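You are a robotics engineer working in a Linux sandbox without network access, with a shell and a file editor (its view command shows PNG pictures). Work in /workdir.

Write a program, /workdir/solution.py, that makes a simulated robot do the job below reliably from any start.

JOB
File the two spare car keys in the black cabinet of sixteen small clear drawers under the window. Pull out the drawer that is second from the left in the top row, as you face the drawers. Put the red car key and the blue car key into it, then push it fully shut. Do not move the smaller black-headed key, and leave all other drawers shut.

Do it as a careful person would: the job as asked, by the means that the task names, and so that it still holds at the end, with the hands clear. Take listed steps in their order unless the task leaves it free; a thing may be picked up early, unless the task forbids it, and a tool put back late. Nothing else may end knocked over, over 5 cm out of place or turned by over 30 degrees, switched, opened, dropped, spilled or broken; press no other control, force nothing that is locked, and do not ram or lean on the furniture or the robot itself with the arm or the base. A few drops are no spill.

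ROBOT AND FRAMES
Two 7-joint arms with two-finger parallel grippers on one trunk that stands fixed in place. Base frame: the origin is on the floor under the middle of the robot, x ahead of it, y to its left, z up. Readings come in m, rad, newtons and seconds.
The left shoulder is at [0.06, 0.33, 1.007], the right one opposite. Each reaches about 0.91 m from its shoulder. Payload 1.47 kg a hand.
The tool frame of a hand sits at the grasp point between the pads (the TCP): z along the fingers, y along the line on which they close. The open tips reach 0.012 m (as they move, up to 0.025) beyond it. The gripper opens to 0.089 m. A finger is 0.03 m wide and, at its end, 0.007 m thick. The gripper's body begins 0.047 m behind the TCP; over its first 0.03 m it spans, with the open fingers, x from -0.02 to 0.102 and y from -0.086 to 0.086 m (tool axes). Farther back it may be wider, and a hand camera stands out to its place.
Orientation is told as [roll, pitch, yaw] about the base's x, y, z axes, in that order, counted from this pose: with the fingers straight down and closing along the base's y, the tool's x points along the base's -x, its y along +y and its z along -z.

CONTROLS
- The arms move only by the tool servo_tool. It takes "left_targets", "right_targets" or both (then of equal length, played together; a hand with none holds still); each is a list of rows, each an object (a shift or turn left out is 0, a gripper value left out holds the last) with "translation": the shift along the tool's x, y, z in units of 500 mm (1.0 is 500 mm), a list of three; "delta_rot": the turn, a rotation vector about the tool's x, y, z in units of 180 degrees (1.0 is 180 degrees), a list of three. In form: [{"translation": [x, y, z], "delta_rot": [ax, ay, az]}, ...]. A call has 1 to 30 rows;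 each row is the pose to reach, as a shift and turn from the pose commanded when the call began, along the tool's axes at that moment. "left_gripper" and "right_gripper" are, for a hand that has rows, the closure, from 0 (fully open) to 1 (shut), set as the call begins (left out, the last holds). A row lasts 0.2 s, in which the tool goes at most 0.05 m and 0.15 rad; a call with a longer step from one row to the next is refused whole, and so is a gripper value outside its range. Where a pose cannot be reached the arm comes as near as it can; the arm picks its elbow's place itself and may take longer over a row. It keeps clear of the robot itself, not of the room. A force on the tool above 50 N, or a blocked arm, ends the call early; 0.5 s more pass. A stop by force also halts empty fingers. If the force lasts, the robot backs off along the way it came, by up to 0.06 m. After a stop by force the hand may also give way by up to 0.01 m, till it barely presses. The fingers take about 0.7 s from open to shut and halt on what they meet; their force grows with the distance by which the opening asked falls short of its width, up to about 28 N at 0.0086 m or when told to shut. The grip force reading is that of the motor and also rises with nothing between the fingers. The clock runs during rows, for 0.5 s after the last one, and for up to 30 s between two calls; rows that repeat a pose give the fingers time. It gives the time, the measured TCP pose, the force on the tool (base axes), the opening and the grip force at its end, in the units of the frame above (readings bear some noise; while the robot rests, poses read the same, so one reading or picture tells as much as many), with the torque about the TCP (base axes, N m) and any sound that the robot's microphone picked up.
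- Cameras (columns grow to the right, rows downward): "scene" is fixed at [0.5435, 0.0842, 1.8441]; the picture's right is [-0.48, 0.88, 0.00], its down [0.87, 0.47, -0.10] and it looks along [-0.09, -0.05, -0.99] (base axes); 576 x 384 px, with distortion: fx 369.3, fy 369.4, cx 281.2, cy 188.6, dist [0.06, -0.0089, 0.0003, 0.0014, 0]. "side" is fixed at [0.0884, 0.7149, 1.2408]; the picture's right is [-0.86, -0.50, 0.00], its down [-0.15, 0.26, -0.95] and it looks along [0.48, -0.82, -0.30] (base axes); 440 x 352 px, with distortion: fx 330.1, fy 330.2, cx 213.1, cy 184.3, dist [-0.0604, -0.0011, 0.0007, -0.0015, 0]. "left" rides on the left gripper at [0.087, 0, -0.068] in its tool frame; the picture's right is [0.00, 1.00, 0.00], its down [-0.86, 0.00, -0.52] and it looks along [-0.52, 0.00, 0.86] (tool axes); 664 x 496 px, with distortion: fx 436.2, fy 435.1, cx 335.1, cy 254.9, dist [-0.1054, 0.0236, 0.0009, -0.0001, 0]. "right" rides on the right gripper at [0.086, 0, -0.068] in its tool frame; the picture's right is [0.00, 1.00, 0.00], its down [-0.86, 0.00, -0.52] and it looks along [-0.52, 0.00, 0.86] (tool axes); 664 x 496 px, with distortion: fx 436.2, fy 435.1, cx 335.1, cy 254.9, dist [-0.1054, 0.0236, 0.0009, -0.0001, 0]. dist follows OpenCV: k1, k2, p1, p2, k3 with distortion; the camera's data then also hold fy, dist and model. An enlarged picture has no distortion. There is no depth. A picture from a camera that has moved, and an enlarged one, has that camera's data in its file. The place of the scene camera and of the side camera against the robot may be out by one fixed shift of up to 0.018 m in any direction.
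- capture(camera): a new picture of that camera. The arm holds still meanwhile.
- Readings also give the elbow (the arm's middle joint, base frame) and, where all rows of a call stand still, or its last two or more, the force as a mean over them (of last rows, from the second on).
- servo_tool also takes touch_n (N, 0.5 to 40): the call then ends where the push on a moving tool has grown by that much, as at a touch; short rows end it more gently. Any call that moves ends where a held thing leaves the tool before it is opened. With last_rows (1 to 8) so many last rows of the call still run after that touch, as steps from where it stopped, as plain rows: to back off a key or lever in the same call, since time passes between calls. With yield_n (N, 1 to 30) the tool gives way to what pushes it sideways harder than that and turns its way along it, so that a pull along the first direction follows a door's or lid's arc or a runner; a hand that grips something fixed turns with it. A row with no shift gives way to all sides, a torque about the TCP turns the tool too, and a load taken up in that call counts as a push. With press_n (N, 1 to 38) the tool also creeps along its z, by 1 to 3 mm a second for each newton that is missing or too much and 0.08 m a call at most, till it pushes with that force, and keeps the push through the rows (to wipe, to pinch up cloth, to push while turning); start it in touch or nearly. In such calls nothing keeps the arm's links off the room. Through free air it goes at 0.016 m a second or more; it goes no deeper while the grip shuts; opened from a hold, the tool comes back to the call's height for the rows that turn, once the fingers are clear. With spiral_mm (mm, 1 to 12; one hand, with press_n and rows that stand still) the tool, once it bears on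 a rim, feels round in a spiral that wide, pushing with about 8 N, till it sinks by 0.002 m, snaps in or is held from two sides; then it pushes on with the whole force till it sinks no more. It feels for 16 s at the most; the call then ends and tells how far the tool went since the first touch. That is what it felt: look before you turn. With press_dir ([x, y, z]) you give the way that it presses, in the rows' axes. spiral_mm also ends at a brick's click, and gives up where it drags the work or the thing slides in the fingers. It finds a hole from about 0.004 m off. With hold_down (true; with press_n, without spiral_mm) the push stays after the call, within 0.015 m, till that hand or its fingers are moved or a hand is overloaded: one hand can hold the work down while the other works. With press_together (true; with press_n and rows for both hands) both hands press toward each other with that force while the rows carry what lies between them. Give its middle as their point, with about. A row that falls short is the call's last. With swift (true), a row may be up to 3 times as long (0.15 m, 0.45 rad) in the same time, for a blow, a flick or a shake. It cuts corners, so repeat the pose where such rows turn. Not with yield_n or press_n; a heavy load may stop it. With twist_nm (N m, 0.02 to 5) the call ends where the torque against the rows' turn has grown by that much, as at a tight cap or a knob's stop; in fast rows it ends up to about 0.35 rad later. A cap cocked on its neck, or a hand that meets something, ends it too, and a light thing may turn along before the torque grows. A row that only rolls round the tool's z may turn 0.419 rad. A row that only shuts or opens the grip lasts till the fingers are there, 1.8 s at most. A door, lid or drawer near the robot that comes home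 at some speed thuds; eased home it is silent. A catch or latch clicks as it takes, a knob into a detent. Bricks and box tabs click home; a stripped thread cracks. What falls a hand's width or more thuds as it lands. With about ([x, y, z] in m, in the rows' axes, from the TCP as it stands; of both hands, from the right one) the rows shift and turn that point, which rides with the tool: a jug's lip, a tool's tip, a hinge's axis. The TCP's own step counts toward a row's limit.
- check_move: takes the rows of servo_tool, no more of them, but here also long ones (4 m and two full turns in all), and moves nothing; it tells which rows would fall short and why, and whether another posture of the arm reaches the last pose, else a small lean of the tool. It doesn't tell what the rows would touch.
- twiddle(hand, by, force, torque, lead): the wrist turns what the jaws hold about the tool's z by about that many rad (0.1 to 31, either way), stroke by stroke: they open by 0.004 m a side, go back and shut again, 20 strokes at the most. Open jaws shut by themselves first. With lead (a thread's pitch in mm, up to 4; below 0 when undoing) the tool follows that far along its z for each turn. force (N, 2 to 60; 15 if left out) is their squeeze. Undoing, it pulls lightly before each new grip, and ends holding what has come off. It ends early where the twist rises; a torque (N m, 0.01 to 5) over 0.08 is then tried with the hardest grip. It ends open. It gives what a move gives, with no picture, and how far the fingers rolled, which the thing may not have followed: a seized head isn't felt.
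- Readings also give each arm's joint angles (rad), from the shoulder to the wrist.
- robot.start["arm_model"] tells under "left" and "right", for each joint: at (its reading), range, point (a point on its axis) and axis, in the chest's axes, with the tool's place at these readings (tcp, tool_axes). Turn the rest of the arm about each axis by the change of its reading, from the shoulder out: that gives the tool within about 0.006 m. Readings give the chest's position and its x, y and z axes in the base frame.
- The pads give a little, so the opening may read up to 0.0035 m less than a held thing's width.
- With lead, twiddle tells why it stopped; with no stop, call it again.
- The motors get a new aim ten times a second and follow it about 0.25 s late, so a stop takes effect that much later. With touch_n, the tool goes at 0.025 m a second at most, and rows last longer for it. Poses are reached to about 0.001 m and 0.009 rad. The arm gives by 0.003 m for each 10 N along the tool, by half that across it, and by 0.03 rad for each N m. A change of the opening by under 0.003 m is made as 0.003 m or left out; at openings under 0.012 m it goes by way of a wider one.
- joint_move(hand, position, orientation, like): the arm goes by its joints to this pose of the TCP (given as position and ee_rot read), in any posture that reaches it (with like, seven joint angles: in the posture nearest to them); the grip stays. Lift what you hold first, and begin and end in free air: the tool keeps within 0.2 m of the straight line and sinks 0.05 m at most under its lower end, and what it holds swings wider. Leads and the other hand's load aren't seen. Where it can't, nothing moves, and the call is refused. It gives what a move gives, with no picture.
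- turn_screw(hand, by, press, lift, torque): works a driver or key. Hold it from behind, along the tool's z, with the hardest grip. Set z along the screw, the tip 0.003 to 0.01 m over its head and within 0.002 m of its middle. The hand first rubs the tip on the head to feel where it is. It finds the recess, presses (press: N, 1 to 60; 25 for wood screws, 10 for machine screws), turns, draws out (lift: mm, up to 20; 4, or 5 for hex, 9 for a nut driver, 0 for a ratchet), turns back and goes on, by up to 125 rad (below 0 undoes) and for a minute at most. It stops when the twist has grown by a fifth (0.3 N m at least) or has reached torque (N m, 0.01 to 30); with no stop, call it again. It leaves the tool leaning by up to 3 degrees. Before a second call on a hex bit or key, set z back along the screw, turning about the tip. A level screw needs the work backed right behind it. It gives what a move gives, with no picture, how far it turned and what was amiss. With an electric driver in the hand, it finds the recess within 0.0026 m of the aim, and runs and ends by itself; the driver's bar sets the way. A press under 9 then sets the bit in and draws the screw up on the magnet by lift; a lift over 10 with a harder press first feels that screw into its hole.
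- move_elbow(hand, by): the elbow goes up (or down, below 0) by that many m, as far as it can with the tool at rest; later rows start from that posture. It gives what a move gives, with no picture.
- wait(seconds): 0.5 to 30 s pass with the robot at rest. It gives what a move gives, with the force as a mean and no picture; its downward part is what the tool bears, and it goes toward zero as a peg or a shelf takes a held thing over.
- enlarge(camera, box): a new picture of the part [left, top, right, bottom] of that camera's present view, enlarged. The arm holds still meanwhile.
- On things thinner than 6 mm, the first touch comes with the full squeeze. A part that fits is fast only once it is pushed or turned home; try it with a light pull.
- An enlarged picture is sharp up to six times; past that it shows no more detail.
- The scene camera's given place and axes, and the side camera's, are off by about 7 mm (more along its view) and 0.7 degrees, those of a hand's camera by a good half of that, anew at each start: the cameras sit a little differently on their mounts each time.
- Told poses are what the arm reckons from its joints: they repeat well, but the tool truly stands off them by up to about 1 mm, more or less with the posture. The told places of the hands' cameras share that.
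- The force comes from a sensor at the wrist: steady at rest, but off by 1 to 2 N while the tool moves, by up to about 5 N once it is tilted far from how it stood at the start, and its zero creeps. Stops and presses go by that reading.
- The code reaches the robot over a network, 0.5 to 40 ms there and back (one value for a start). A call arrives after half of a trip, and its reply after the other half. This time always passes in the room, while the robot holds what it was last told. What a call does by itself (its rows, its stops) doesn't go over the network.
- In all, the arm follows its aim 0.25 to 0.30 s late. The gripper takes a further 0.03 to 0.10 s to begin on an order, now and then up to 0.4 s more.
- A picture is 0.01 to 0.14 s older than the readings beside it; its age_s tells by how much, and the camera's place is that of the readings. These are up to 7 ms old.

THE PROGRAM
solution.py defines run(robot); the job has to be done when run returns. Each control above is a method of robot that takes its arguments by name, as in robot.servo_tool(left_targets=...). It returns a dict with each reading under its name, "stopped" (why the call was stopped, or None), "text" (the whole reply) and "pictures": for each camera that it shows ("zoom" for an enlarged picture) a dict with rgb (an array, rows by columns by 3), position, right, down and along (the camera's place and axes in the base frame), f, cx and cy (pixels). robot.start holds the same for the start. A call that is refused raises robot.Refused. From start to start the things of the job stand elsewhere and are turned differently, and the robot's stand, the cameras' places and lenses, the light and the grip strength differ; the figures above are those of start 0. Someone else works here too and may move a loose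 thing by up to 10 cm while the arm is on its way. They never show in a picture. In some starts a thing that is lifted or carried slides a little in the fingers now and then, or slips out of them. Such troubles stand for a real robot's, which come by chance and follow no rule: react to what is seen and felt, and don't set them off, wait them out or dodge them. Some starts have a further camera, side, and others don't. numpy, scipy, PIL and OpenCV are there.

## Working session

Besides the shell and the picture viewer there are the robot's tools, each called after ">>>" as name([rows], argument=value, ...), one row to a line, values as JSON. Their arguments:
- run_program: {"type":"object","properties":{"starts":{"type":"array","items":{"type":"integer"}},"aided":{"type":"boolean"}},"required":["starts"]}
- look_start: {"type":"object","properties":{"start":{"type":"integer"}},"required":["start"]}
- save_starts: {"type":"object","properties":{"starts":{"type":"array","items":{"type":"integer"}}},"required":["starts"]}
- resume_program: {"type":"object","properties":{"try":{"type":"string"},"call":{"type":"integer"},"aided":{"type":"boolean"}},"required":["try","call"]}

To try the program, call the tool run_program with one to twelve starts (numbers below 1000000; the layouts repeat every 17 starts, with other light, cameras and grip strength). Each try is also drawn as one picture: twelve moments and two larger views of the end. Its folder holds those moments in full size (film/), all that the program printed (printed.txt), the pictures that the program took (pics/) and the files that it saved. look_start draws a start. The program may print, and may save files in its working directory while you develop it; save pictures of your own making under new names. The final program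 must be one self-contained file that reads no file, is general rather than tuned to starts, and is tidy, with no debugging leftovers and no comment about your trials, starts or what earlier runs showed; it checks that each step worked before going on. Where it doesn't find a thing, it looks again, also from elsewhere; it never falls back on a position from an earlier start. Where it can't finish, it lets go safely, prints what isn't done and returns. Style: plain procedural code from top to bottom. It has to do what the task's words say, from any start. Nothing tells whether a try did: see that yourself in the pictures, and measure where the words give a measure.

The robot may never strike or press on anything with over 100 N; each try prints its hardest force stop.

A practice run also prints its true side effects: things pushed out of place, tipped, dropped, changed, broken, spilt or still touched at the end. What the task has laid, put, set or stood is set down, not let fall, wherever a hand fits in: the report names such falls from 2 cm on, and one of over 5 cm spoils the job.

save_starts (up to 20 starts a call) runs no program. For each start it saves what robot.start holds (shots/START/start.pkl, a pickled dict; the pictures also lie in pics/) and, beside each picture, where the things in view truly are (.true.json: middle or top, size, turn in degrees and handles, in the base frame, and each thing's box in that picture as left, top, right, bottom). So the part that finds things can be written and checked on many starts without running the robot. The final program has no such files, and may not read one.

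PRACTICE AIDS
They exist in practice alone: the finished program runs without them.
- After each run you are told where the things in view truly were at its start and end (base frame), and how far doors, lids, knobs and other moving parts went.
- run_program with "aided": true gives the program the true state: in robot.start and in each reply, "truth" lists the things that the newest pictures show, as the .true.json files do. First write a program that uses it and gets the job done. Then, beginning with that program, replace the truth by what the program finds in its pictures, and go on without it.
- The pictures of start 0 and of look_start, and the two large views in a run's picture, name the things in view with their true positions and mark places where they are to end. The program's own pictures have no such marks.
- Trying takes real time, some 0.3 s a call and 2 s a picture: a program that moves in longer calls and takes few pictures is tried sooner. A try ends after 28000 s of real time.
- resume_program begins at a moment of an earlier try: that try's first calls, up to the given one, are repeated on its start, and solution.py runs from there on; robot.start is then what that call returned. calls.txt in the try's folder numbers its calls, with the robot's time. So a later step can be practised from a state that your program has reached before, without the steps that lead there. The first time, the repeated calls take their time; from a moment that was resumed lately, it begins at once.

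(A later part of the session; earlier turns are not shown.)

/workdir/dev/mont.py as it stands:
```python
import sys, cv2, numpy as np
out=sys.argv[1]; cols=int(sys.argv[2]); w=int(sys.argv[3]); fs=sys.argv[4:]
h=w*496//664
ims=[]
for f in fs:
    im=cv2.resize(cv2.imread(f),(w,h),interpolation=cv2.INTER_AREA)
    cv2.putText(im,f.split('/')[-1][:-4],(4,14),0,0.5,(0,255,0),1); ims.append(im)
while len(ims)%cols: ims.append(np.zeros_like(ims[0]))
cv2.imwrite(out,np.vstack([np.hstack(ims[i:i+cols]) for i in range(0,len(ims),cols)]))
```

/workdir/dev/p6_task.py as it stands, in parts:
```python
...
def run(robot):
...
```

>>> run_program(starts=[1,2,3,5,6,7,10,12,13,16])

```text
start 1: the program ran to its end; ended at 184 s after 118 calls; force stops 0; side effects: none; picture: runs/006_start1/film.png
truly, at the start (base frame, m): top second sundries cabinet drawer middle [0.86, 0.109, 0.958], slid to 0.0 (shut 0.0, open 0.125); car key middle [0.561, 0.063, 0.716], turned -33.0 degrees; top second sundries cabinet drawer inside top [0.861, 0.109, 0.941], turned -90.0 degrees; car key middle [0.719, -0.007, 0.716], turned 108.0 degrees
truly, at the end (base frame, m): top second sundries cabinet drawer middle [0.86, 0.109, 0.958], slid to -0.0 (shut 0.0, open 0.125); car key middle [0.883, 0.109, 0.947], turned 0.0 degrees; car key middle [0.833, 0.108, 0.96], turned -179.0 degrees
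truly, parts that move: top second sundries cabinet drawer slides from 0 (shut) to 125 (open) mm: 0 at the start, 0 to 124.8 on the way, -0 at the end; top third sundries cabinet drawer slides from 0 (shut) to 125 (open) mm: 0 at the start, 0 to 0 on the way, 0 at the end; top right sundries cabinet drawer slides from 0 (shut) to 125 (open) mm: 0 at the start, 0 to 0 on the way, 0 at the end; second third sundries cabinet drawer slides from 0 (shut) to 125 (open) mm: 0 at the start, 0 to 0 on the way, 0 at the end; second right sundries cabinet drawer slides from 0 (shut) to 125 (open) mm: 0 at the start, 0 to 0 on the way, 0 at the end; second second sundries cabinet drawer slides from 0 (shut) to 125 (open) mm: 0 at the start, 0 to 0 on the way, 0 at the end; third third sundries cabinet drawer slides from 0 (shut) to 125 (open) mm: 0 at the start, 0 to 0 on the way, 0 at the end; third right sundries cabinet drawer slides from 0 (shut) to 125 (open) mm: 0 at the start, 0 to 0 on the way, 0 at the end
Both car keys are in the drawer, and it is shut.

start 2: the program ran to its end; ended at 64 s after 39 calls; force stops 0; side effects: none; picture: runs/006_start2/film.png
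truly, at the start (base frame, m): top second sundries cabinet drawer middle [0.86, 0.009, 0.958], slid to 0.0 (shut 0.0, open 0.125); car key middle [0.727, -0.143, 0.716], turned -9.0 degrees; top second sundries cabinet drawer inside top [0.861, 0.009, 0.941], turned -90.0 degrees; car key middle [0.511, -0.196, 0.716], turned -46.0 degrees
truly, at the end (base frame, m): top second sundries cabinet drawer middle [0.735, 0.009, 0.958], slid to 0.1247 (shut 0.0, open 0.125); car key middle [0.727, -0.143, 0.716], turned -9.0 degrees; top second sundries cabinet drawer inside top [0.737, 0.009, 0.941], turned -90.0 degrees; car key middle [0.511, -0.196, 0.716], turned -46.0 degrees; top left sundries cabinet drawer middle [0.86, 0.106, 0.958], slid to 0.0 (shut 0.0, open 0.125); top third sundries cabinet drawer middle [0.86, -0.088, 0.958], slid to 0.0 (shut 0.0, open 0.125); second second sundries cabinet drawer middle [0.86, 0.009, 0.885], slid to 0.0 (shut 0.0, open 0.125); second left sundries cabinet drawer middle [0.86, 0.106, 0.885], slid to 0.0 (shut 0.0, open 0.125); second third sundries cabinet drawer middle [0.86, -0.088, 0.885], slid to 0.0 (shut 0.0, open 0.125); third second sundries cabinet drawer middle [0.86, 0.009, 0.812], slid to 0.0 (shut 0.0, open 0.125); top right sundries cabinet drawer middle [0.86, -0.185, 0.958], slid to 0.0 (shut 0.0, open 0.125); cupboard key middle [0.735, -0.101, 0.712], turned -180.0 degrees; third left sundries cabinet drawer middle [0.86, 0.106, 0.812], slid to 0.0 (shut 0.0, open 0.125); third third sundries cabinet drawer middle [0.86, -0.088, 0.812], slid to 0.0 (shut 0.0, open 0.125); second right sundries cabinet drawer middle [0.86, -0.185, 0.885], slid to 0.0 (shut 0.0, open 0.125); bottom second sundries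 cabinet drawer middle [0.86, 0.009, 0.739], slid to 0.0 (shut 0.0, open 0.125)
truly, parts that move: top second sundries cabinet drawer slides from 0 (shut) to 125 (open) mm: 0 at the start, 0 to 124.7 on the way, 124.7 at the end; top right sundries cabinet drawer slides from 0 (shut) to 125 (open) mm: 0 at the start, 0 to 0 on the way, 0 at the end; top third sundries cabinet drawer slides from 0 (shut) to 125 (open) mm: 0 at the start, 0 to 0 on the way, 0 at the end; second right sundries cabinet drawer slides from 0 (shut) to 125 (open) mm: 0 at the start, 0 to 0 on the way, 0 at the end; second third sundries cabinet drawer slides from 0 (shut) to 125 (open) mm: 0 at the start, 0 to 0 on the way, 0 at the end; second second sundries cabinet drawer slides from 0 (shut) to 125 (open) mm: 0 at the start, 0 to 0 on the way, 0 at the end; third right sundries cabinet drawer slides from 0 (shut) to 125 (open) mm: 0 at the start, 0 to 0 on the way, 0 at the end; third third sundries cabinet drawer slides from 0 (shut) to 125 (open) mm: 0 at the start, 0 to 0 on the way, 0 at the end
Not done: the red key could not be put into the drawer

start 3: the program ran to its end; ended at 210 s after 133 calls; force stops 0; side effects: none; picture: runs/006_start3/film.png
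truly, at the start (base frame, m): top second sundries cabinet drawer middle [0.86, 0.059, 0.958], slid to 0.0 (shut 0.0, open 0.125); car key middle [0.634, 0.121, 0.716], turned 114.0 degrees; top second sundries cabinet drawer inside top [0.861, 0.059, 0.941], turned -90.0 degrees; car key middle [0.62, -0.207, 0.716], turned 8.0 degrees
truly, at the end (base frame, m): top second sundries cabinet drawer middle [0.86, 0.059, 0.958], slid to -0.0 (shut 0.0, open 0.125); car key middle [0.875, 0.06, 0.947], turned -180.0 degrees; car key middle [0.837, 0.059, 0.955], turned 0.0 degrees
truly, parts that move: top second sundries cabinet drawer slides from 0 (shut) to 125 (open) mm: 0 at the start, 0 to 124.8 on the way, -0 at the end; top right sundries cabinet drawer slides from 0 (shut) to 125 (open) mm: 0 at the start, 0 to 0 on the way, 0 at the end; top third sundries cabinet drawer slides from 0 (shut) to 125 (open) mm: 0 at the start, 0 to 0 on the way, 0 at the end; second right sundries cabinet drawer slides from 0 (shut) to 125 (open) mm: 0 at the start, 0 to 0 on the way, 0 at the end; second third sundries cabinet drawer slides from 0 (shut) to 125 (open) mm: 0 at the start, 0 to 0 on the way, 0 at the end; second second sundries cabinet drawer slides from 0 (shut) to 125 (open) mm: 0 at the start, 0 to 0 on the way, 0 at the end; third right sundries cabinet drawer slides from 0 (shut) to 125 (open) mm: 0 at the start, 0 to 0 on the way, 0 at the end; third third sundries cabinet drawer slides from 0 (shut) to 125 (open) mm: 0 at the start, 0 to 0 on the way, 0 at the end
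Both car keys are in the drawer, and it is shut.

start 5: the program ran to its end; ended at 59 s after 38 calls; force stops 0; side effects: none; picture: runs/006_start5/film.png
truly, at the start (base frame, m): top second sundries cabinet drawer middle [0.76, -0.041, 0.958], slid to 0.0 (shut 0.0, open 0.125); car key middle [0.539, 0.083, 0.716], turned -146.0 degrees; top second sundries cabinet drawer inside top [0.761, -0.041, 0.941], turned -90.0 degrees; car key middle [0.528, -0.155, 0.716], turned 5.0 degrees
truly, at the end (base frame, m): top second sundries cabinet drawer middle [0.635, -0.041, 0.958], slid to 0.1248 (shut 0.0, open 0.125); car key middle [0.539, 0.083, 0.716], turned -146.0 degrees; top second sundries cabinet drawer inside top [0.637, -0.041, 0.941], turned -90.0 degrees; car key middle [0.528, -0.155, 0.716], turned 5.0 degrees; cupboard key middle [0.448, -0.05, 0.712], turned -180.0 degrees; top third sundries cabinet drawer middle [0.76, -0.138, 0.958], slid to 0.0 (shut 0.0, open 0.125); top left sundries cabinet drawer middle [0.76, 0.056, 0.958], slid to 0.0 (shut 0.0, open 0.125); second second sundries cabinet drawer middle [0.76, -0.041, 0.885], slid to 0.0 (shut 0.0, open 0.125); second third sundries cabinet drawer middle [0.76, -0.138, 0.885], slid to 0.0 (shut 0.0, open 0.125); second left sundries cabinet drawer middle [0.76, 0.056, 0.885], slid to 0.0 (shut 0.0, open 0.125); third second sundries cabinet drawer middle [0.76, -0.041, 0.812], slid to 0.0 (shut 0.0, open 0.125); top right sundries cabinet drawer middle [0.76, -0.235, 0.958], slid to 0.0 (shut 0.0, open 0.125); third third sundries cabinet drawer middle [0.76, -0.138, 0.812], slid to 0.0 (shut 0.0, open 0.125); third left sundries cabinet drawer middle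 [0.76, 0.056, 0.812], slid to 0.0 (shut 0.0, open 0.125); second right sundries cabinet drawer middle [0.76, -0.235, 0.885], slid to 0.0 (shut 0.0, open 0.125); bottom second sundries cabinet drawer middle [0.76, -0.041, 0.739], slid to 0.0 (shut 0.0, open 0.125)
truly, parts that move: top second sundries cabinet drawer slides from 0 (shut) to 125 (open) mm: 0 at the start, 0 to 124.8 on the way, 124.8 at the end; top right sundries cabinet drawer slides from 0 (shut) to 125 (open) mm: 0 at the start, 0 to 0 on the way, 0 at the end; top third sundries cabinet drawer slides from 0 (shut) to 125 (open) mm: 0 at the start, 0 to 0 on the way, 0 at the end; second right sundries cabinet drawer slides from 0 (shut) to 125 (open) mm: 0 at the start, 0 to 0 on the way, 0 at the end; second third sundries cabinet drawer slides from 0 (shut) to 125 (open) mm: 0 at the start, 0 to 0 on the way, 0 at the end; second second sundries cabinet drawer slides from 0 (shut) to 125 (open) mm: 0 at the start, 0 to 0 on the way, 0 at the end; third right sundries cabinet drawer slides from 0 (shut) to 125 (open) mm: 0 at the start, 0 to 0 on the way, 0 at the end; third third sundries cabinet drawer slides from 0 (shut) to 125 (open) mm: 0 at the start, 0 to 0 on the way, 0 at the end
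Not done: the red key could not be put into the drawer

start 6: the program ran to its end; ended at 235 s after 158 calls; force stops 0; side effects: none; picture: runs/006_start6/film.png
truly, at the start (base frame, m): top second sundries cabinet drawer middle [0.76, 0.059, 0.958], slid to 0.0 (shut 0.0, open 0.125); car key middle [0.589, 0.011, 0.716], turned -83.0 degrees; top second sundries cabinet drawer inside top [0.761, 0.059, 0.941], turned -90.0 degrees; car key middle [0.512, -0.152, 0.716], turned 121.0 degrees
truly, at the end (base frame, m): top second sundries cabinet drawer middle [0.76, 0.059, 0.958], slid to -0.0 (shut 0.0, open 0.125); car key middle [0.784, 0.059, 0.947], turned 0.0 degrees; car key middle [0.735, 0.059, 0.96], turned -180.0 degrees
truly, parts that move: top second sundries cabinet drawer slides from 0 (shut) to 125 (open) mm: 0 at the start, 0 to 124.8 on the way, -0 at the end; top right sundries cabinet drawer slides from 0 (shut) to 125 (open) mm: 0 at the start, 0 to 0 on the way, 0 at the end; top third sundries cabinet drawer slides from 0 (shut) to 125 (open) mm: 0 at the start, 0 to 0 on the way, 0 at the end; second right sundries cabinet drawer slides from 0 (shut) to 125 (open) mm: 0 at the start, 0 to 0 on the way, 0 at the end; second third sundries cabinet drawer slides from 0 (shut) to 125 (open) mm: 0 at the start, 0 to 0 on the way, 0 at the end; second second sundries cabinet drawer slides from 0 (shut) to 125 (open) mm: 0 at the start, 0 to 0 on the way, 0 at the end; third right sundries cabinet drawer slides from 0 (shut) to 125 (open) mm: 0 at the start, 0 to 0 on the way, 0 at the end; third third sundries cabinet drawer slides from 0 (shut) to 125 (open) mm: 0 at the start, 0 to 0 on the way,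 0 at the end
Both car keys are in the drawer, and it is shut.

start 7: the program ran to its end; ended at 203 s after 134 calls; force stops 0; side effects: none; picture: runs/006_start7/film.png
truly, at the start (base frame, m): top second sundries cabinet drawer middle [0.81, 0.059, 0.958], slid to 0.0 (shut 0.0, open 0.125); car key middle [0.659, 0.203, 0.716], turned -137.0 degrees; top second sundries cabinet drawer inside top [0.811, 0.059, 0.941], turned -90.0 degrees; car key middle [0.49, -0.115, 0.716], turned 139.0 degrees
truly, at the end (base frame, m): top second sundries cabinet drawer middle [0.81, 0.059, 0.958], slid to -0.0 (shut 0.0, open 0.125); car key middle [0.822, 0.061, 0.947], turned 179.0 degrees; car key middle [0.779, 0.059, 0.953], turned 180.0 degrees
truly, parts that move: top second sundries cabinet drawer slides from 0 (shut) to 125 (open) mm: 0 at the start, 0 to 124.8 on the way, -0 at the end; top third sundries cabinet drawer slides from 0 (shut) to 125 (open) mm: 0 at the start, 0 to 0 on the way, 0 at the end; top right sundries cabinet drawer slides from 0 (shut) to 125 (open) mm: 0 at the start, 0 to 0 on the way, 0 at the end; second third sundries cabinet drawer slides from 0 (shut) to 125 (open) mm: 0 at the start, 0 to 0 on the way, 0 at the end; second right sundries cabinet drawer slides from 0 (shut) to 125 (open) mm: 0 at the start, 0 to 0 on the way, 0 at the end; second second sundries cabinet drawer slides from 0 (shut) to 125 (open) mm: 0 at the start, 0 to 0 on the way, 0 at the end; third third sundries cabinet drawer slides from 0 (shut) to 125 (open) mm: 0 at the start, 0 to 0 on the way, 0 at the end; third right sundries cabinet drawer slides from 0 (shut) to 125 (open) mm: 0 at the start, 0 to 0 on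 the way, 0 at the end
Both car keys are in the drawer, and it is shut.

start 10: the program ran to its end; ended at 88 s after 56 calls; force stops 0; side effects: none; picture: runs/006_start10/film.png
truly, at the start (base frame, m): top second sundries cabinet drawer middle [0.86, 0.009, 0.958], slid to 0.0 (shut 0.0, open 0.125); car key middle [0.609, -0.088, 0.716], turned 54.0 degrees; top second sundries cabinet drawer inside top [0.861, 0.009, 0.941], turned -90.0 degrees; car key middle [0.727, -0.026, 0.716], turned -10.0 degrees
truly, at the end (base frame, m): top second sundries cabinet drawer middle [0.741, 0.009, 0.958], slid to 0.1188 (shut 0.0, open 0.125); car key middle [0.609, -0.088, 0.716], turned 54.0 degrees; top second sundries cabinet drawer inside top [0.743, 0.009, 0.941], turned -90.0 degrees; car key middle [0.495, 0.101, 0.716], turned 0.0 degrees; cupboard key middle [0.575, 0.0, 0.712], turned -180.0 degrees; top left sundries cabinet drawer middle [0.86, 0.106, 0.958], slid to 0.0 (shut 0.0, open 0.125); top third sundries cabinet drawer middle [0.86, -0.088, 0.958], slid to 0.0 (shut 0.0, open 0.125); second second sundries cabinet drawer middle [0.86, 0.009, 0.885], slid to 0.0 (shut 0.0, open 0.125); second left sundries cabinet drawer middle [0.86, 0.106, 0.885], slid to 0.0 (shut 0.0, open 0.125); second third sundries cabinet drawer middle [0.86, -0.088, 0.885], slid to 0.0 (shut 0.0, open 0.125); third second sundries cabinet drawer middle [0.86, 0.009, 0.812], slid to 0.0 (shut 0.0, open 0.125); top right sundries cabinet drawer middle [0.86, -0.185, 0.958], slid to 0.0 (shut 0.0, open 0.125); third left sundries cabinet drawer middle [0.86, 0.106, 0.812], slid to 0.0 (shut 0.0, open 0.125); third third sundries cabinet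 drawer middle [0.86, -0.088, 0.812], slid to 0.0 (shut 0.0, open 0.125); second right sundries cabinet drawer middle [0.86, -0.185, 0.885], slid to 0.0 (shut 0.0, open 0.125); bottom second sundries cabinet drawer middle [0.86, 0.009, 0.739], slid to 0.0 (shut 0.0, open 0.125)
truly, parts that move: top second sundries cabinet drawer slides from 0 (shut) to 125 (open) mm: 0 at the start, 0 to 118.9 on the way, 118.8 at the end; top right sundries cabinet drawer slides from 0 (shut) to 125 (open) mm: 0 at the start, 0 to 0 on the way, 0 at the end; top third sundries cabinet drawer slides from 0 (shut) to 125 (open) mm: 0 at the start, 0 to 0 on the way, 0 at the end; second right sundries cabinet drawer slides from 0 (shut) to 125 (open) mm: 0 at the start, 0 to 0 on the way, 0 at the end; second third sundries cabinet drawer slides from 0 (shut) to 125 (open) mm: 0 at the start, 0 to 0 on the way, 0 at the end; second second sundries cabinet drawer slides from 0 (shut) to 125 (open) mm: 0 at the start, 0 to 0 on the way, 0 at the end; third right sundries cabinet drawer slides from 0 (shut) to 125 (open) mm: 0 at the start, 0 to 0 on the way, 0 at the end; third third sundries cabinet drawer slides from 0 (shut) to 125 (open) mm: 0 at the start, 0 to 0 on the way, 0 at the end
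Not done: the red key could not be put into the drawer

start 12: the program ran to its end; ended at 94 s after 56 calls; force stops 0; side effects: none; picture: runs/006_start12/film.png
truly, at the start (base frame, m): top second sundries cabinet drawer middle [0.81, 0.059, 0.958], slid to 0.0 (shut 0.0, open 0.125); car key middle [0.538, -0.014, 0.716], turned 174.0 degrees; top second sundries cabinet drawer inside top [0.811, 0.059, 0.941], turned -90.0 degrees; car key middle [0.697, -0.098, 0.717], turned -23.0 degrees
truly, at the end (base frame, m): top second sundries cabinet drawer middle [0.685, 0.059, 0.958], slid to 0.1248 (shut 0.0, open 0.125); car key middle [0.538, -0.014, 0.716], turned 174.0 degrees; top second sundries cabinet drawer inside top [0.687, 0.059, 0.941], turned -90.0 degrees; car key middle [0.444, 0.15, 0.716], turned -1.0 degrees; cupboard key middle [0.526, 0.05, 0.712], turned -180.0 degrees; top left sundries cabinet drawer middle [0.81, 0.156, 0.958], slid to 0.0 (shut 0.0, open 0.125); top third sundries cabinet drawer middle [0.81, -0.038, 0.958], slid to 0.0 (shut 0.0, open 0.125); second second sundries cabinet drawer middle [0.81, 0.059, 0.885], slid to 0.0 (shut 0.0, open 0.125); second left sundries cabinet drawer middle [0.81, 0.156, 0.885], slid to 0.0 (shut 0.0, open 0.125); second third sundries cabinet drawer middle [0.81, -0.038, 0.885], slid to 0.0 (shut 0.0, open 0.125); third second sundries cabinet drawer middle [0.81, 0.059, 0.812], slid to 0.0 (shut 0.0, open 0.125); top right sundries cabinet drawer middle [0.81, -0.135, 0.958], slid to 0.0 (shut 0.0, open 0.125); third left sundries cabinet drawer middle [0.81, 0.156, 0.812], slid to 0.0 (shut 0.0, open 0.125); third third sundries cabinet drawer middle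 [0.81, -0.038, 0.812], slid to 0.0 (shut 0.0, open 0.125); second right sundries cabinet drawer middle [0.81, -0.135, 0.885], slid to 0.0 (shut 0.0, open 0.125); bottom second sundries cabinet drawer middle [0.81, 0.059, 0.739], slid to 0.0 (shut 0.0, open 0.125)
truly, parts that move: top second sundries cabinet drawer slides from 0 (shut) to 125 (open) mm: 0 at the start, 0 to 124.8 on the way, 124.8 at the end; top right sundries cabinet drawer slides from 0 (shut) to 125 (open) mm: 0 at the start, 0 to 0 on the way, 0 at the end; top third sundries cabinet drawer slides from 0 (shut) to 125 (open) mm: 0 at the start, 0 to 0 on the way, 0 at the end; second right sundries cabinet drawer slides from 0 (shut) to 125 (open) mm: 0 at the start, 0 to 0 on the way, 0 at the end; second third sundries cabinet drawer slides from 0 (shut) to 125 (open) mm: 0 at the start, 0 to 0 on the way, 0 at the end; second second sundries cabinet drawer slides from 0 (shut) to 125 (open) mm: 0 at the start, 0 to 0 on the way, 0 at the end; third right sundries cabinet drawer slides from 0 (shut) to 125 (open) mm: 0 at the start, 0 to 0 on the way, 0 at the end; third third sundries cabinet drawer slides from 0 (shut) to 125 (open) mm: 0 at the start, 0 to 0 on the way, 0 at the end
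Not done: the red key could not be put into the drawer

start 13: the program ran to its end; ended at 139 s after 94 calls; force stops 0; side effects: none; picture: runs/006_start13/film.png
truly, at the start (base frame, m): top second sundries cabinet drawer middle [0.91, -0.091, 0.958], slid to 0.0 (shut 0.0, open 0.125); car key middle [0.786, 0.057, 0.716], turned 101.0 degrees; top second sundries cabinet drawer inside top [0.912, -0.091, 0.941], turned -90.0 degrees; car key middle [0.743, -0.083, 0.716], turned 35.0 degrees
truly, at the end (base frame, m): top second sundries cabinet drawer middle [0.785, -0.091, 0.958], slid to 0.1248 (shut 0.0, open 0.125); car key middle [0.795, -0.092, 0.947], turned -179.0 degrees; top second sundries cabinet drawer inside top [0.787, -0.091, 0.941], turned -90.0 degrees; car key middle [0.77, -0.176, 0.716], turned 22.0 degrees; top third sundries cabinet drawer middle [0.91, -0.188, 0.958], slid to 0.0 (shut 0.0, open 0.125); top left sundries cabinet drawer middle [0.91, 0.006, 0.958], slid to 0.0 (shut 0.0, open 0.125); second second sundries cabinet drawer middle [0.91, -0.091, 0.885], slid to 0.0 (shut 0.0, open 0.125); second third sundries cabinet drawer middle [0.91, -0.188, 0.885], slid to 0.0 (shut 0.0, open 0.125); second left sundries cabinet drawer middle [0.91, 0.006, 0.885], slid to 0.0 (shut 0.0, open 0.125); top right sundries cabinet drawer middle [0.91, -0.285, 0.958], slid to 0.0 (shut 0.0, open 0.125); third second sundries cabinet drawer middle [0.91, -0.091, 0.812], slid to 0.0 (shut 0.0, open 0.125); second right sundries cabinet drawer middle [0.91, -0.285, 0.885], slid to 0.0 (shut 0.0, open 0.125); third third sundries cabinet drawer middle [0.91, -0.188, 0.812], slid to 0.0 (shut 0.0, open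 0.125); third left sundries cabinet drawer middle [0.91, 0.006, 0.812], slid to 0.0 (shut 0.0, open 0.125); cupboard key middle [0.646, -0.1, 0.712], turned -180.0 degrees; third right sundries cabinet drawer middle [0.91, -0.285, 0.812], slid to 0.0 (shut 0.0, open 0.125)
truly, parts that move: top second sundries cabinet drawer slides from 0 (shut) to 125 (open) mm: 0 at the start, 0 to 124.8 on the way, 124.8 at the end; top third sundries cabinet drawer slides from 0 (shut) to 125 (open) mm: 0 at the start, 0 to 0 on the way, 0 at the end; top right sundries cabinet drawer slides from 0 (shut) to 125 (open) mm: 0 at the start, 0 to 0 on the way, 0 at the end; second third sundries cabinet drawer slides from 0 (shut) to 125 (open) mm: 0 at the start, 0 to 0 on the way, 0 at the end; second second sundries cabinet drawer slides from 0 (shut) to 125 (open) mm: 0 at the start, 0 to 0 on the way, 0 at the end; second right sundries cabinet drawer slides from 0 (shut) to 125 (open) mm: 0 at the start, 0 to 0 on the way, 0 at the end; top left sundries cabinet drawer slides from 0 (shut) to 125 (open) mm: 0 at the start, 0 to 0 on the way, 0 at the end; third third sundries cabinet drawer slides from 0 (shut) to 125 (open) mm: 0 at the start, 0 to 0 on the way, 0 at the end
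Not done: the blue key could not be put into the drawer

start 16: the program ran to its end; ended at 113 s after 71 calls; force stops 0; side effects: none; picture: runs/006_start16/film.png
truly, at the start (base frame, m): top second sundries cabinet drawer middle [0.86, 0.059, 0.958], slid to 0.0 (shut 0.0, open 0.125); car key middle [0.571, 0.22, 0.716], turned 170.0 degrees; top second sundries cabinet drawer inside top [0.861, 0.059, 0.941], turned -90.0 degrees; car key middle [0.618, -0.191, 0.716], turned 48.0 degrees
truly, at the end (base frame, m): top second sundries cabinet drawer middle [0.735, 0.059, 0.958], slid to 0.1248 (shut 0.0, open 0.125); car key middle [0.598, 0.156, 0.716], turned 161.0 degrees; top second sundries cabinet drawer inside top [0.737, 0.059, 0.941], turned -90.0 degrees; car key middle [0.534, 0.045, 0.716], turned 0.0 degrees; top third sundries cabinet drawer middle [0.86, -0.038, 0.958], slid to 0.0 (shut 0.0, open 0.125); top left sundries cabinet drawer middle [0.86, 0.156, 0.958], slid to 0.0 (shut 0.0, open 0.125); top right sundries cabinet drawer middle [0.86, -0.135, 0.958], slid to 0.0 (shut 0.0, open 0.125)
truly, parts that move: top second sundries cabinet drawer slides from 0 (shut) to 125 (open) mm: 0 at the start, 0 to 124.8 on the way, 124.8 at the end; top right sundries cabinet drawer slides from 0 (shut) to 125 (open) mm: 0 at the start, 0 to 0 on the way, 0 at the end; top third sundries cabinet drawer slides from 0 (shut) to 125 (open) mm: 0 at the start, 0 to 0 on the way, 0 at the end; second right sundries cabinet drawer slides from 0 (shut) to 125 (open) mm: 0 at the start, 0 to 0 on the way, 0 at the end; second third sundries cabinet drawer slides from 0 (shut) to 125 (open) mm: 0 at the start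, 0 to 0 on the way, 0 at the end; second second sundries cabinet drawer slides from 0 (shut) to 125 (open) mm: 0 at the start, 0 to 0 on the way, 0 at the end; third right sundries cabinet drawer slides from 0 (shut) to 125 (open) mm: 0 at the start, 0 to 0 on the way, 0 at the end; third third sundries cabinet drawer slides from 0 (shut) to 125 (open) mm: 0 at the start, 0 to 0 on the way, 0 at the end
Not done: the red key could not be put into the drawer
```

```bash
cd /workdir/runs; for s in 2 5 16; do echo == $s; sed -n '/< open_drawer/,$p' 006_start$s/log.txt | cut -c1-150 | head -14; done; echo; grep -n "^ *[<>] \(pick\|move_key\|put_in\|seek\|open\|shut\)" 006_start13/log.txt | cut -c1-130 | head -40
```

```text
== 2
 < open_drawer None
 > put_in_drawer red
   > pick red
   < pick red None
 < put_in_drawer red False
 > make_fileable red
 < make_fileable red {'recipe': (0, 41, 0.0065, 0.024), 'heading': -7.5899, 'hand': 'left'}
 > put_in_drawer red
   > pick red
   < pick red None
 < put_in_drawer red False
 > make_fileable red
 < make_fileable red {'recipe': (0, 41, 0.0065, 0.024), 'heading': -7.5899, 'hand': 'left'}
 > put_in_drawer red
== 5
 < open_drawer None
 > put_in_drawer red
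   > pick red
   < pick red None
 < put_in_drawer red False
 > make_fileable red
 < make_fileable red {'recipe': (180, 12, 0.0025, 0.024), 'heading': 33.5561, 'hand': 'right'}
 > put_in_drawer red
   > pick red
   < pick red None
 < put_in_drawer red False
 > make_fileable red
 < make_fileable red {'recipe': (180, 12, 0.0025, 0.024), 'heading': 33.5561, 'hand': 'right'}
 > put_in_drawer red
== 16
 < open_drawer None
 > put_in_drawer red
   > pick red
     56 joint l t 93.3 [-428.9  149.7  410.1] F [0.0, -0.1, 0.2] w 0.0696 0.1   
     57 joint l t 95.3 [-226.   211.8  120.1] F [0.0, 0.1, 0.2] w 0.0696 0.1   
     58 servo l t 96.5 [-225.9  212.1  120.2] F [0.0, -0.2, -0.1] w 0.0884 0.1   
     picture 9
     < find_small_key {'centre': array([-0.119,  0.048,  0.003]), 'yaw': 145.0}
     < find_car_key red {'centre': array([-0.197,  0.206,  0.006]), 'yaw': 170.1042, 'misfit': 0.0003, 'ends': [np.float32(0.43247038), np.float32(0.0
     < find_car_key blue None
     61 servo l t 99.0 [-225.9  212.1  120.2] F [0.0, -0.1, 0.1] w 0.0564 0.1   
     62 servo l t 100.6 [-199.2  206.1   51.6] F [-0.1, -0.5, -0.4] w 0.0564 0.1   
     63 servo l t 102.6 [-199.1  206.4   30.5] F [0.0, -0.1, -0.3] w 0.0564 0.0 {'touch_n': 4}  
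     64 servo l t 104.0 [-199.1  206.1   30.4] F [-0.2, 0.2, 0.1] w 0.0 18.8   

18:   > seek red
25:   < seek red True
27:   > move_key red
28:     > pick red
40:     < pick red {'recipe': (270, 45, 0.0025, 0.024), 'heading': 10.3324, 'hand': 'right', 'target': {'centre': array([-0.31 ,  
51:   < move_key red None
55:   > move_key blue
56:     > pick blue
69:     < pick blue None
70:   < move_key blue None
71:   > seek blue
78:   < seek blue True
82: > open_drawer
96: < open_drawer None
97: > put_in_drawer red
98:   > pick red
110:   < pick red {'recipe': (180, 28, 0.0025, 0.024), 'heading': -49.6686, 'hand': 'right'}
124: < put_in_drawer red True
133: > put_in_drawer blue
134:   > pick blue
135:   < pick blue None
136: < put_in_drawer blue False
139: > put_in_drawer blue
140:   > pick blue
141:   < pick blue None
142: < put_in_drawer blue False
145: > put_in_drawer blue
146:   > pick blue
147:   < pick blue None
148: < put_in_drawer blue False
151: > put_in_drawer blue
152:   > pick blue
153:   < pick blue None
154: < put_in_drawer blue False
157: > put_in_drawer blue
158:   > pick blue
159:   < pick blue None
160: < put_in_drawer blue False
163: > put_in_drawer blue
164:   > pick blue
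```

```bash
cd /workdir/runs; for s in 1 3 6 7 13; do echo == $s; grep -h "lowered\|left the tool\|  drawer \|thud\|click" 006_start$s/log.txt | cut -c1-130; grep -h -B1 "< push_home" 006_start$s/log.txt | cut -c1-130 | grep -v "^--"; done; sed -n '/> open_drawer/,/< open_drawer/p' 006_start10/log.txt | cut -c1-150; cd ..; cat > dev/held.py <<'E'
import sys,re,glob,os
def pics(run):
    return sorted(f for f in glob.glob(run+'/pics/*.png') if not os.path.basename(f).startswith('000_'))
def held(run):
    L=open(run+'/log.txt').read().split('\n'); P=pics(run); out=[]
    for a,b in zip(L,L[1:]):
        m=re.match(r' *picture (\d+)',a)
        if m and 'in hand' in b: out.append((int(m.group(1)),P[int(m.group(1))]))
    return out
if __name__=='__main__':
    print(' '.join(p for r in sys.argv[1:] for _,p in held(r)))
E
python3 dev/mont.py /tmp/m.png 6 300 $(python3 dev/held.py runs/006_start{1,3,6,7,13})
```

```text
== 1
   lowered [ 0.167 -0.09   2.858]
   drawer red [-0.046  0.048  0.243] 0.04394713110653394
   lowered [ 0.068  0.337 12.858]
   drawer blue [-0.058  0.048  0.243] 0.04627743429055793
     47 servo l t 77.3 [-24.8  48.  268.4] F [-1.7, 0.4, -0.6] w 0.0689 0.4 {'touch_n': 7} stopped in row 8 (left hand): the force
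   < push_home left -0.0011
     114 servo l t 178.6 [-24.8  47.5 267.7] F [-1.9, 0.5, -0.2] w 0.0689 0.0 {'touch_n': 7} stopped in row 12 (left hand): the fo
   < push_home left -0.0011
== 3
   lowered [ 0.389 -0.389  5.033]
   drawer red [-0.021  0.049  0.243] 0.04284780073871921
   lowered [ 0.679 -0.034 19.71 ]
   drawer blue [-0.091  0.048  0.243] 0.04470286543879293
     62 servo l t 102.7 [-25.1  48.4 268.7] F [-1.8, 1.0, 0.3] w 0.0688 0.1 {'touch_n': 7} stopped in row 9 (left hand): the force
   < push_home left -0.0013
     129 servo l t 203.9 [-25.   47.8 269.2] F [-0.9, 0.0, 0.4] w 0.0688 0.7 {'touch_n': 7} stopped in row 11 (left hand): the for
   < push_home left -0.0011
== 6
   lowered [-0.146 -0.649  2.781]
   drawer red [-0.045  0.049  0.243] 0.043854964867933555
     92 servo l t 142.3 [-174.5 -171.5   83.2] F [0.3, 0.2, 0.0] w 0.0 17.4  stopped in row 7 (left hand): the held thing left the
   108 servo l t 165.8 [-262.   -34.8  134.6] F [-0.2, 0.2, 0.1] w 0.0 21.2  stopped in row 8 (left hand): the held thing left the
   drawer blue [-0.177 -0.017  0.243] 0.027159509188696078
   lowered [ 0.556 -0.337 14.081]
   drawer blue [-0.057  0.049  0.243] 0.046810784301163255
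     48 servo l t 78.2 [-24.2  47.9 267.7] F [-1.5, 0.4, 0.5] w 0.0689 0.2 {'touch_n': 7} stopped in row 9 (left hand): the force 
   < push_home left -0.0004
     153 servo l t 228.6 [-24.2  46.9 268. ] F [-1.5, 0.9, 0.5] w 0.0684 0.0 {'touch_n': 7} stopped in row 12 (left hand): the for
   < push_home left -0.0003
== 7
   lowered [-0.371 -0.086  4.061]
   drawer red [-0.022  0.05   0.243] 0.043034415588462466
   lowered [ 0.228  0.052 12.561]
   drawer blue [-0.064  0.048  0.243] 0.045164308455064986
     48 servo l t 78.0 [-24.6  48.4 268.4] F [-2.1, -0.7, 1.1] w 0.0688 0.5 {'touch_n': 7} stopped in row 9 (left hand): the force
   < push_home left -0.0009
     129 servo l t 196.1 [-24.7  48.5 267.6] F [-1.7, -0.3, 1.0] w 0.0684 0.1 {'touch_n': 7} stopped in row 12 (left hand): the fo
   < push_home left -0.001
== 13
   lowered [-0.19  -0.184  5.559]
   drawer red [-0.025  0.048  0.243] 0.0429216726831061
     60 servo r t 90.5 [-24.6  48.5 268.9] F [-1.2, 0.2, -0.9] w 0.0689 0.1 {'touch_n': 7} stopped in row 8 (right hand): the forc
   < push_home right -0.0012
 > open_drawer
   44 joint l t 70.7 [-99.1  47.9 298.5] F [0.3, -1.3, -0.2] w 0.089 0.1   
   45 servo l t 71.8 [-98.8  48.5 298.1] F [0.2, -0.9, -0.3] w 0.0688 0.1   
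   46 servo l t 72.9 [-58.4  49.2 267.1] F [0.4, -1.3, 0.0] w 0.0688 0.0   
   47 servo l t 74.6 [-32.4  47.7 268.2] F [0.3, -1.4, -0.5] w 0.0688 0.0 {'touch_n': 5}  
     48 servo l t 76.8 [-24.9  47.8 268.2] F [-1.5, -0.4, -0.1] w 0.0688 0.0 {'touch_n': 7} stopped in row 9 (left hand): the force on the tool change
   < push_home left -0.0013
   50 servo l t 79.0 [-28.3  48.5 269.4] F [0.6, -1.3, -0.7] w 0.0688 0.0   
   51 servo l t 80.1 [-28.8  46.7 270.1] F [0.7, -5.8, -0.6] w 0.0557 27.7   
   52 servo l t 83.0 [-144.    46.9  270.3] F [0.3, -3.3, -0.2] w 0.0557 27.7 {'yield_n': 4}  
   53 servo l t 84.5 [-147.7   46.6  270.3] F [0.2, -6.6, -0.3] w 0.056 28.0 {'touch_n': 4} stopped in row 5 (left hand): the force on the tool change
   54 servo l t 86.4 [-147.6   46.7  270.2] F [0.6, -1.2, -0.2] w 0.0685 0.1   
   55 servo l t 87.5 [-188.2   48.   272. ] F [0.5, -1.2, -0.2] w 0.0685 0.1   
   56 servo l t 88.4 [-223.7   47.8  302.4] F [0.5, -1.2, -0.6] w 0.0685 0.0   
 < open_drawer None
```

View /tmp/m.png

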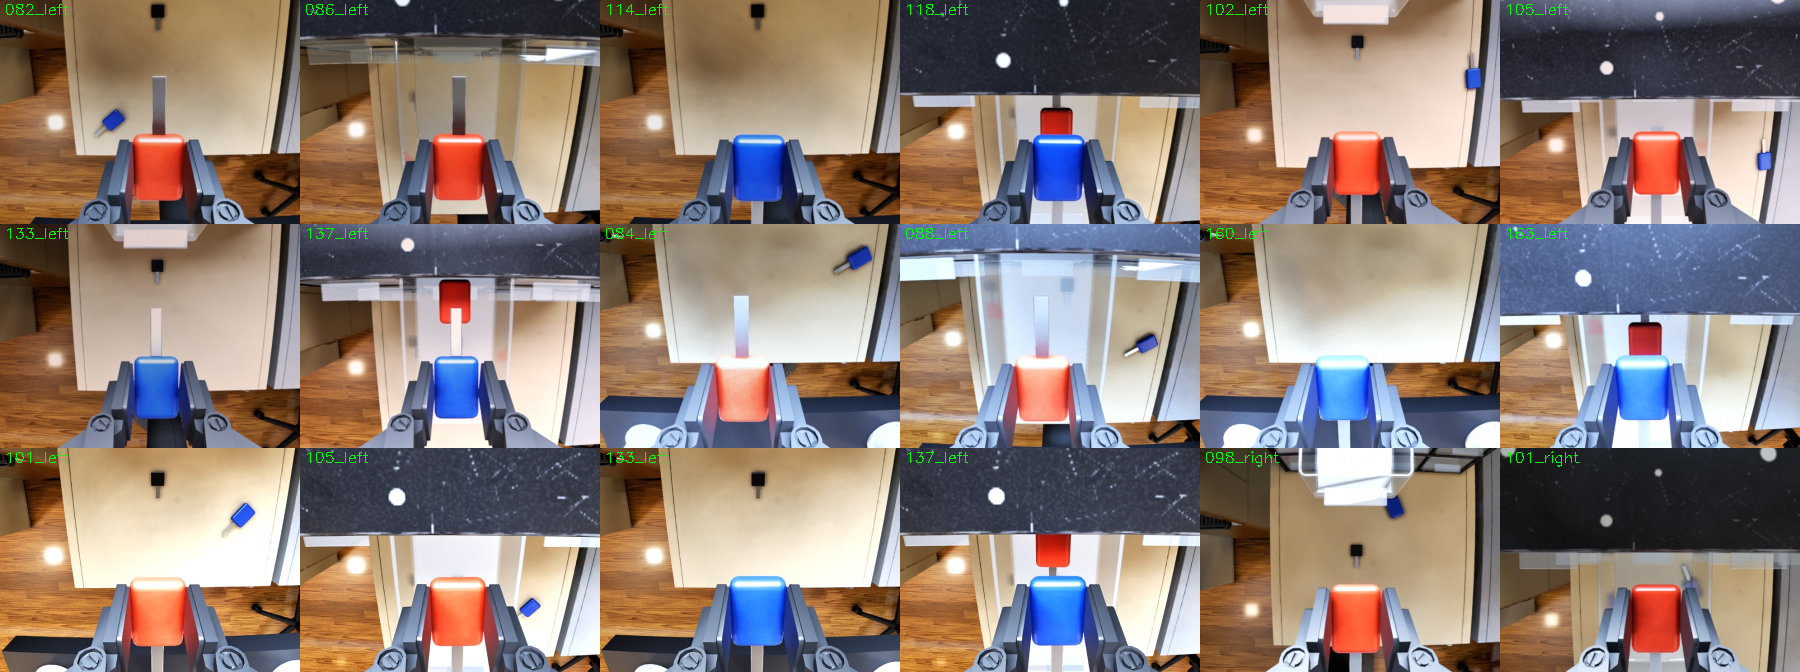

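```bash
cd /workdir/runs; grep -h -B3 -A4 "lowered" 006_start3/log.txt | cut -c1-140 | grep -v "in hand"; sed -n '/> put_in_drawer blue/,$p' 006_start6/log.txt | grep -v "find_\|picture" | cut -c1-150 | head -48; cd ..; python3 - <<'E'
import sys; sys.path.insert(0,'dev')
from held import *
import re
L=open('runs/006_start3/log.txt').read().split('\n'); P=pics('runs/006_start3')
out=[P[int(re.match(r' *picture (\d+)',b).group(1))] for a,b in zip(L,L[1:]) if 'lowered' in a]
import subprocess; subprocess.run(['python3','dev/mont.py','/tmp/m.png','3','560']+out+[P[-1]])
E
```

```text
   86 servo l t 138.8 [-21.5  49.1 285.9] F [-0.2, 0.0, -0.2] w 0.032 28.1 {'touch_n': 3}  
   87 servo l t 142.1 [-20.6  48.6 266.7] F [0.0, -0.6, 0.9] w 0.032 27.6 {'touch_n': 3} stopped in row 13 (left hand): the force on the too
   lowered [ 0.389 -0.389  5.033]
   picture 14
   90 servo l t 144.0 [-20.5  48.8 269.7] F [-0.1, -0.1, -0.2] w 0.032 28.0   
   91 servo l t 145.2 [-20.6  48.5 271.1] F [0.8, -1.6, 2.6] w 0.0415 0.0   
   92 servo l t 147.2 [-49.7  48.8 363.2] F [0.1, -0.1, -0.7] w 0.042 0.0   
--
   113 servo l t 179.1 [-90.1  49.2 289.8] F [-0.1, 0.0, 0.0] w 0.032 27.0 {'touch_n': 3}  
   114 servo l t 180.8 [-89.3  48.9 285.1] F [0.1, -0.1, -0.1] w 0.032 27.1 {'touch_n': 3} stopped in row 6 (left hand): the force on the to
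   lowered [ 0.679 -0.034 19.71 ]
   picture 19
   117 servo l t 182.7 [-89.5  48.9 288.8] F [0.0, -0.1, -0.3] w 0.032 27.4   
   118 servo l t 183.9 [-89.7  49.  288.5] F [0.1, -0.2, 0.2] w 0.042 0.0   
   119 servo l t 186.1 [-119.    49.1  383.4] F [0.0, -0.2, -0.1] w 0.042 0.1   
 > put_in_drawer blue
   > pick blue
     83 joint l t 130.3 [-385.7  191.5  540.3] F [-0.2, 0.5, 0.1] w 0.0888 0.1   
     84 joint l t 132.4 [-174.3 -162.3  122.8] F [-0.2, 1.0, -0.3] w 0.0888 0.0   
     85 servo l t 133.4 [-174.2 -162.1  123.3] F [0.0, 0.5, 0.1] w 0.0888 0.2   
     88 servo l t 135.8 [-174.2 -162.1  123.3] F [-0.2, 0.5, -0.1] w 0.0559 0.0   
     89 servo l t 137.4 [-166.7 -178.    49.1] F [0.0, 0.5, 0.0] w 0.0559 0.0   
     90 servo l t 139.3 [-166.1 -177.1   30.2] F [-0.1, 0.5, 0.1] w 0.0559 0.2 {'touch_n': 4}  
     91 servo l t 140.6 [-166.1 -177.1   30.3] F [-0.2, 0.4, 0.2] w 0.0319 27.6   
     92 servo l t 142.3 [-174.5 -171.5   83.2] F [0.3, 0.2, 0.0] w 0.0 17.4  stopped in row 7 (left hand): the held thing left the tool; the commanded
     93 servo l t 143.8 [-174.5 -171.4   83.2] F [-0.1, 0.3, -0.3] w 0.0564 0.1   
     94 servo l t 145.6 [-174.4 -164.7  122.3] F [-0.1, 0.4, -0.5] w 0.0564 0.0   
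   < pick blue None
 < put_in_drawer blue False
 > make_fileable blue
   > seek blue
     95 joint l t 147.9 [-322.3    0.2  395. ] F [0.1, 0.6, -0.3] w 0.0564 0.1   
     96 servo l t 149.3 [-322.4   -0.1  395.1] F [-0.3, 0.3, 0.1] w 0.0888 0.0   
   < seek blue True
 < make_fileable blue {'recipe': (180, 12, 0.0025, 0.024), 'heading': -58.072, 'hand': 'left'}
 > put_in_drawer blue
   > pick blue
     99 joint l t 152.9 [-182.  -154.7  123.1] F [-0.3, 0.6, -0.3] w 0.0888 0.1   
     100 servo l t 153.8 [-181.9 -154.3  123.4] F [-0.2, 0.4, 0.1] w 0.0888 0.0   
     103 servo l t 156.3 [-181.9 -154.3  123.4] F [-0.2, 0.3, 0.1] w 0.0559 0.1   
     104 servo l t 157.8 [-174.5 -168.8   49.1] F [-0.2, 0.2, 0.0] w 0.0559 0.0   
     105 servo l t 159.8 [-174.9 -170.2   29.6] F [0.0, 0.6, 0.0] w 0.0559 0.0 {'touch_n': 4}  
     106 servo l t 161.1 [-174.8 -170.3   29.9] F [-0.1, 0.4, 0.1] w 0.0324 27.7   
     107 servo l t 163.6 [-187.2 -156.9  123. ] F [-0.2, 0.5, -0.6] w 0.0324 28.5   
   < pick blue {'recipe': (180, 12, 0.0025, 0.024), 'heading': -58.0772, 'hand': 'left'}
   108 servo l t 165.8 [-262.   -34.8  134.6] F [-0.2, 0.2, 0.1] w 0.0 21.2  stopped in row 8 (left hand): the held thing left the tool; the commanded
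 < put_in_drawer blue True
 > is_in_drawer blue
   109 joint l t 167.7 [-325.1  150.9  410.5] F [-0.3, 0.2, -0.3] w 0.0 21.2   
   110 joint l t 169.9 [-116.7   49.3  378.9] F [-0.2, 0.4, 0.4] w 0.0 21.7   
   111 servo l t 172.2 [-115.5   48.4  378.8] F [-0.1, 0.4, 0.2] w 0.0888 0.1   
   drawer blue [-0.177 -0.017  0.243] 0.027159509188696078
   114 joint l t 174.7 [-159.6   48.6  358.3] F [0.0, 0.0, 0.3] w 0.0888 0.1   
   115 servo l t 175.6 [-159.4   48.5  358.4] F [0.0, 0.2, 0.0] w 0.0888 0.0   
 < is_in_drawer blue False
 > make_fileable blue
   > seek blue
     118 joint l t 178.2 [-321.9   -0.2  395.4] F [-0.2, 0.2, -0.1] w 0.0888 0.1   
     119 servo l t 179.1 [-321.9   -0.3  395.3] F [0.0, 0.5, 0.1] w 0.0888 0.1   
   < seek blue True
 < make_fileable blue {'recipe': (180, 12, 0.0025, 0.024), 'heading': -34.4593, 'hand': 'left'}
 > put_in_drawer blue
   > pick blue
```

View /tmp/m.png

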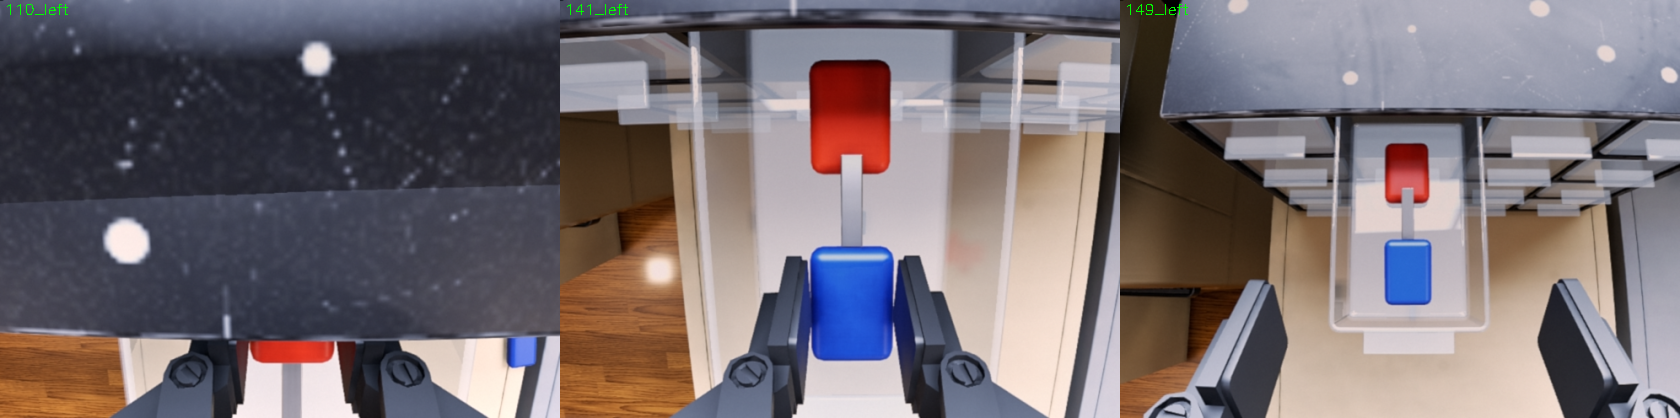

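```bash
cd /workdir; python3 - <<'E'
import sys; sys.path.insert(0,'dev')
from held import *
import re,subprocess,glob
out=[]
for r in sorted(glob.glob('runs/006_*'))+['runs/005_start0']:
    L=open(r+'/log.txt').read().split('\n'); P=pics(r); row=[]
    for a,b in zip(L,L[1:]):
        m=re.match(r' *picture (\d+)',a)
        if m and 'find_small' in b:
            v=re.findall(r'-?\d+\.\d*',b); row.append((int(m.group(1)),[float(x) for x in v[:2]+v[3:4]] if v else None))
    print(r[5:],row)
E
P=$(ls runs/006_start16/pics/*.png | grep -v 000_ | sed -n 10p); Q=$(ls runs/006_start6/pics/*.png | grep -v 000_ | sed -n 9p);  python3 dev/mont.py /tmp/m.png 2 600 $P $Q
```

```text
006_start1 [(6, [-0.09, 0.04, 180.0]), (7, [-0.085, 0.038, 185.0]), (8, None), (9, None), (14, None)]
006_start10 [(6, [-0.201, 0.042, 180.0]), (7, None), (8, [-0.201, 0.042, 185.0])]
006_start12 [(6, [-0.2, 0.04, 180.0]), (7, None), (8, None)]
006_start13 [(6, [-0.18, 0.04, 180.0]), (7, None), (8, [-0.181, 0.04, 180.0]), (9, [-0.177, 0.041, 180.0]), (10, [-0.18, 0.04, 180.0]), (11, None)]
006_start16 [(6, [-0.041, -0.046, 180.0]), (7, None), (8, None), (9, [-0.119, 0.048, 145.0]), (10, [-0.042, -0.045, 185.0])]
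006_start2 [(6, [-0.039, -0.061, 185.0])]
006_start3 [(6, [-0.112, 0.04, 180.0]), (7, [-0.111, 0.04, 180.0]), (8, [-0.111, 0.041, 180.0]), (9, [-0.111, 0.04, 220.0]), (10, None), (11, None), (16, None)]
006_start5 [(6, [-0.228, 0.04, 180.0])]
006_start6 [(6, [-0.042, 0.013, 175.0]), (7, [-0.042, 0.01, 180.0]), (8, None), (9, None), (14, None), (15, [-0.043, 0.013, 185.0]), (16, None), (19, [-0.043, 0.012, 180.0]), (20, None)]
006_start7 [(6, [-0.167, 0.039, 180.0]), (7, None), (8, None), (9, None), (10, [-0.167, 0.039, 180.0]), (11, None), (16, None)]
005_start0 [(6, [-0.152, 0.039, 180.0]), (7, None), (12, [-0.151, 0.039, 45.0]), (15, [-0.152, 0.04, 180.0]), (16, None), (17, [-0.152, 0.04, 180.0]), (18, [-0.15, 0.041, 185.0])]
```

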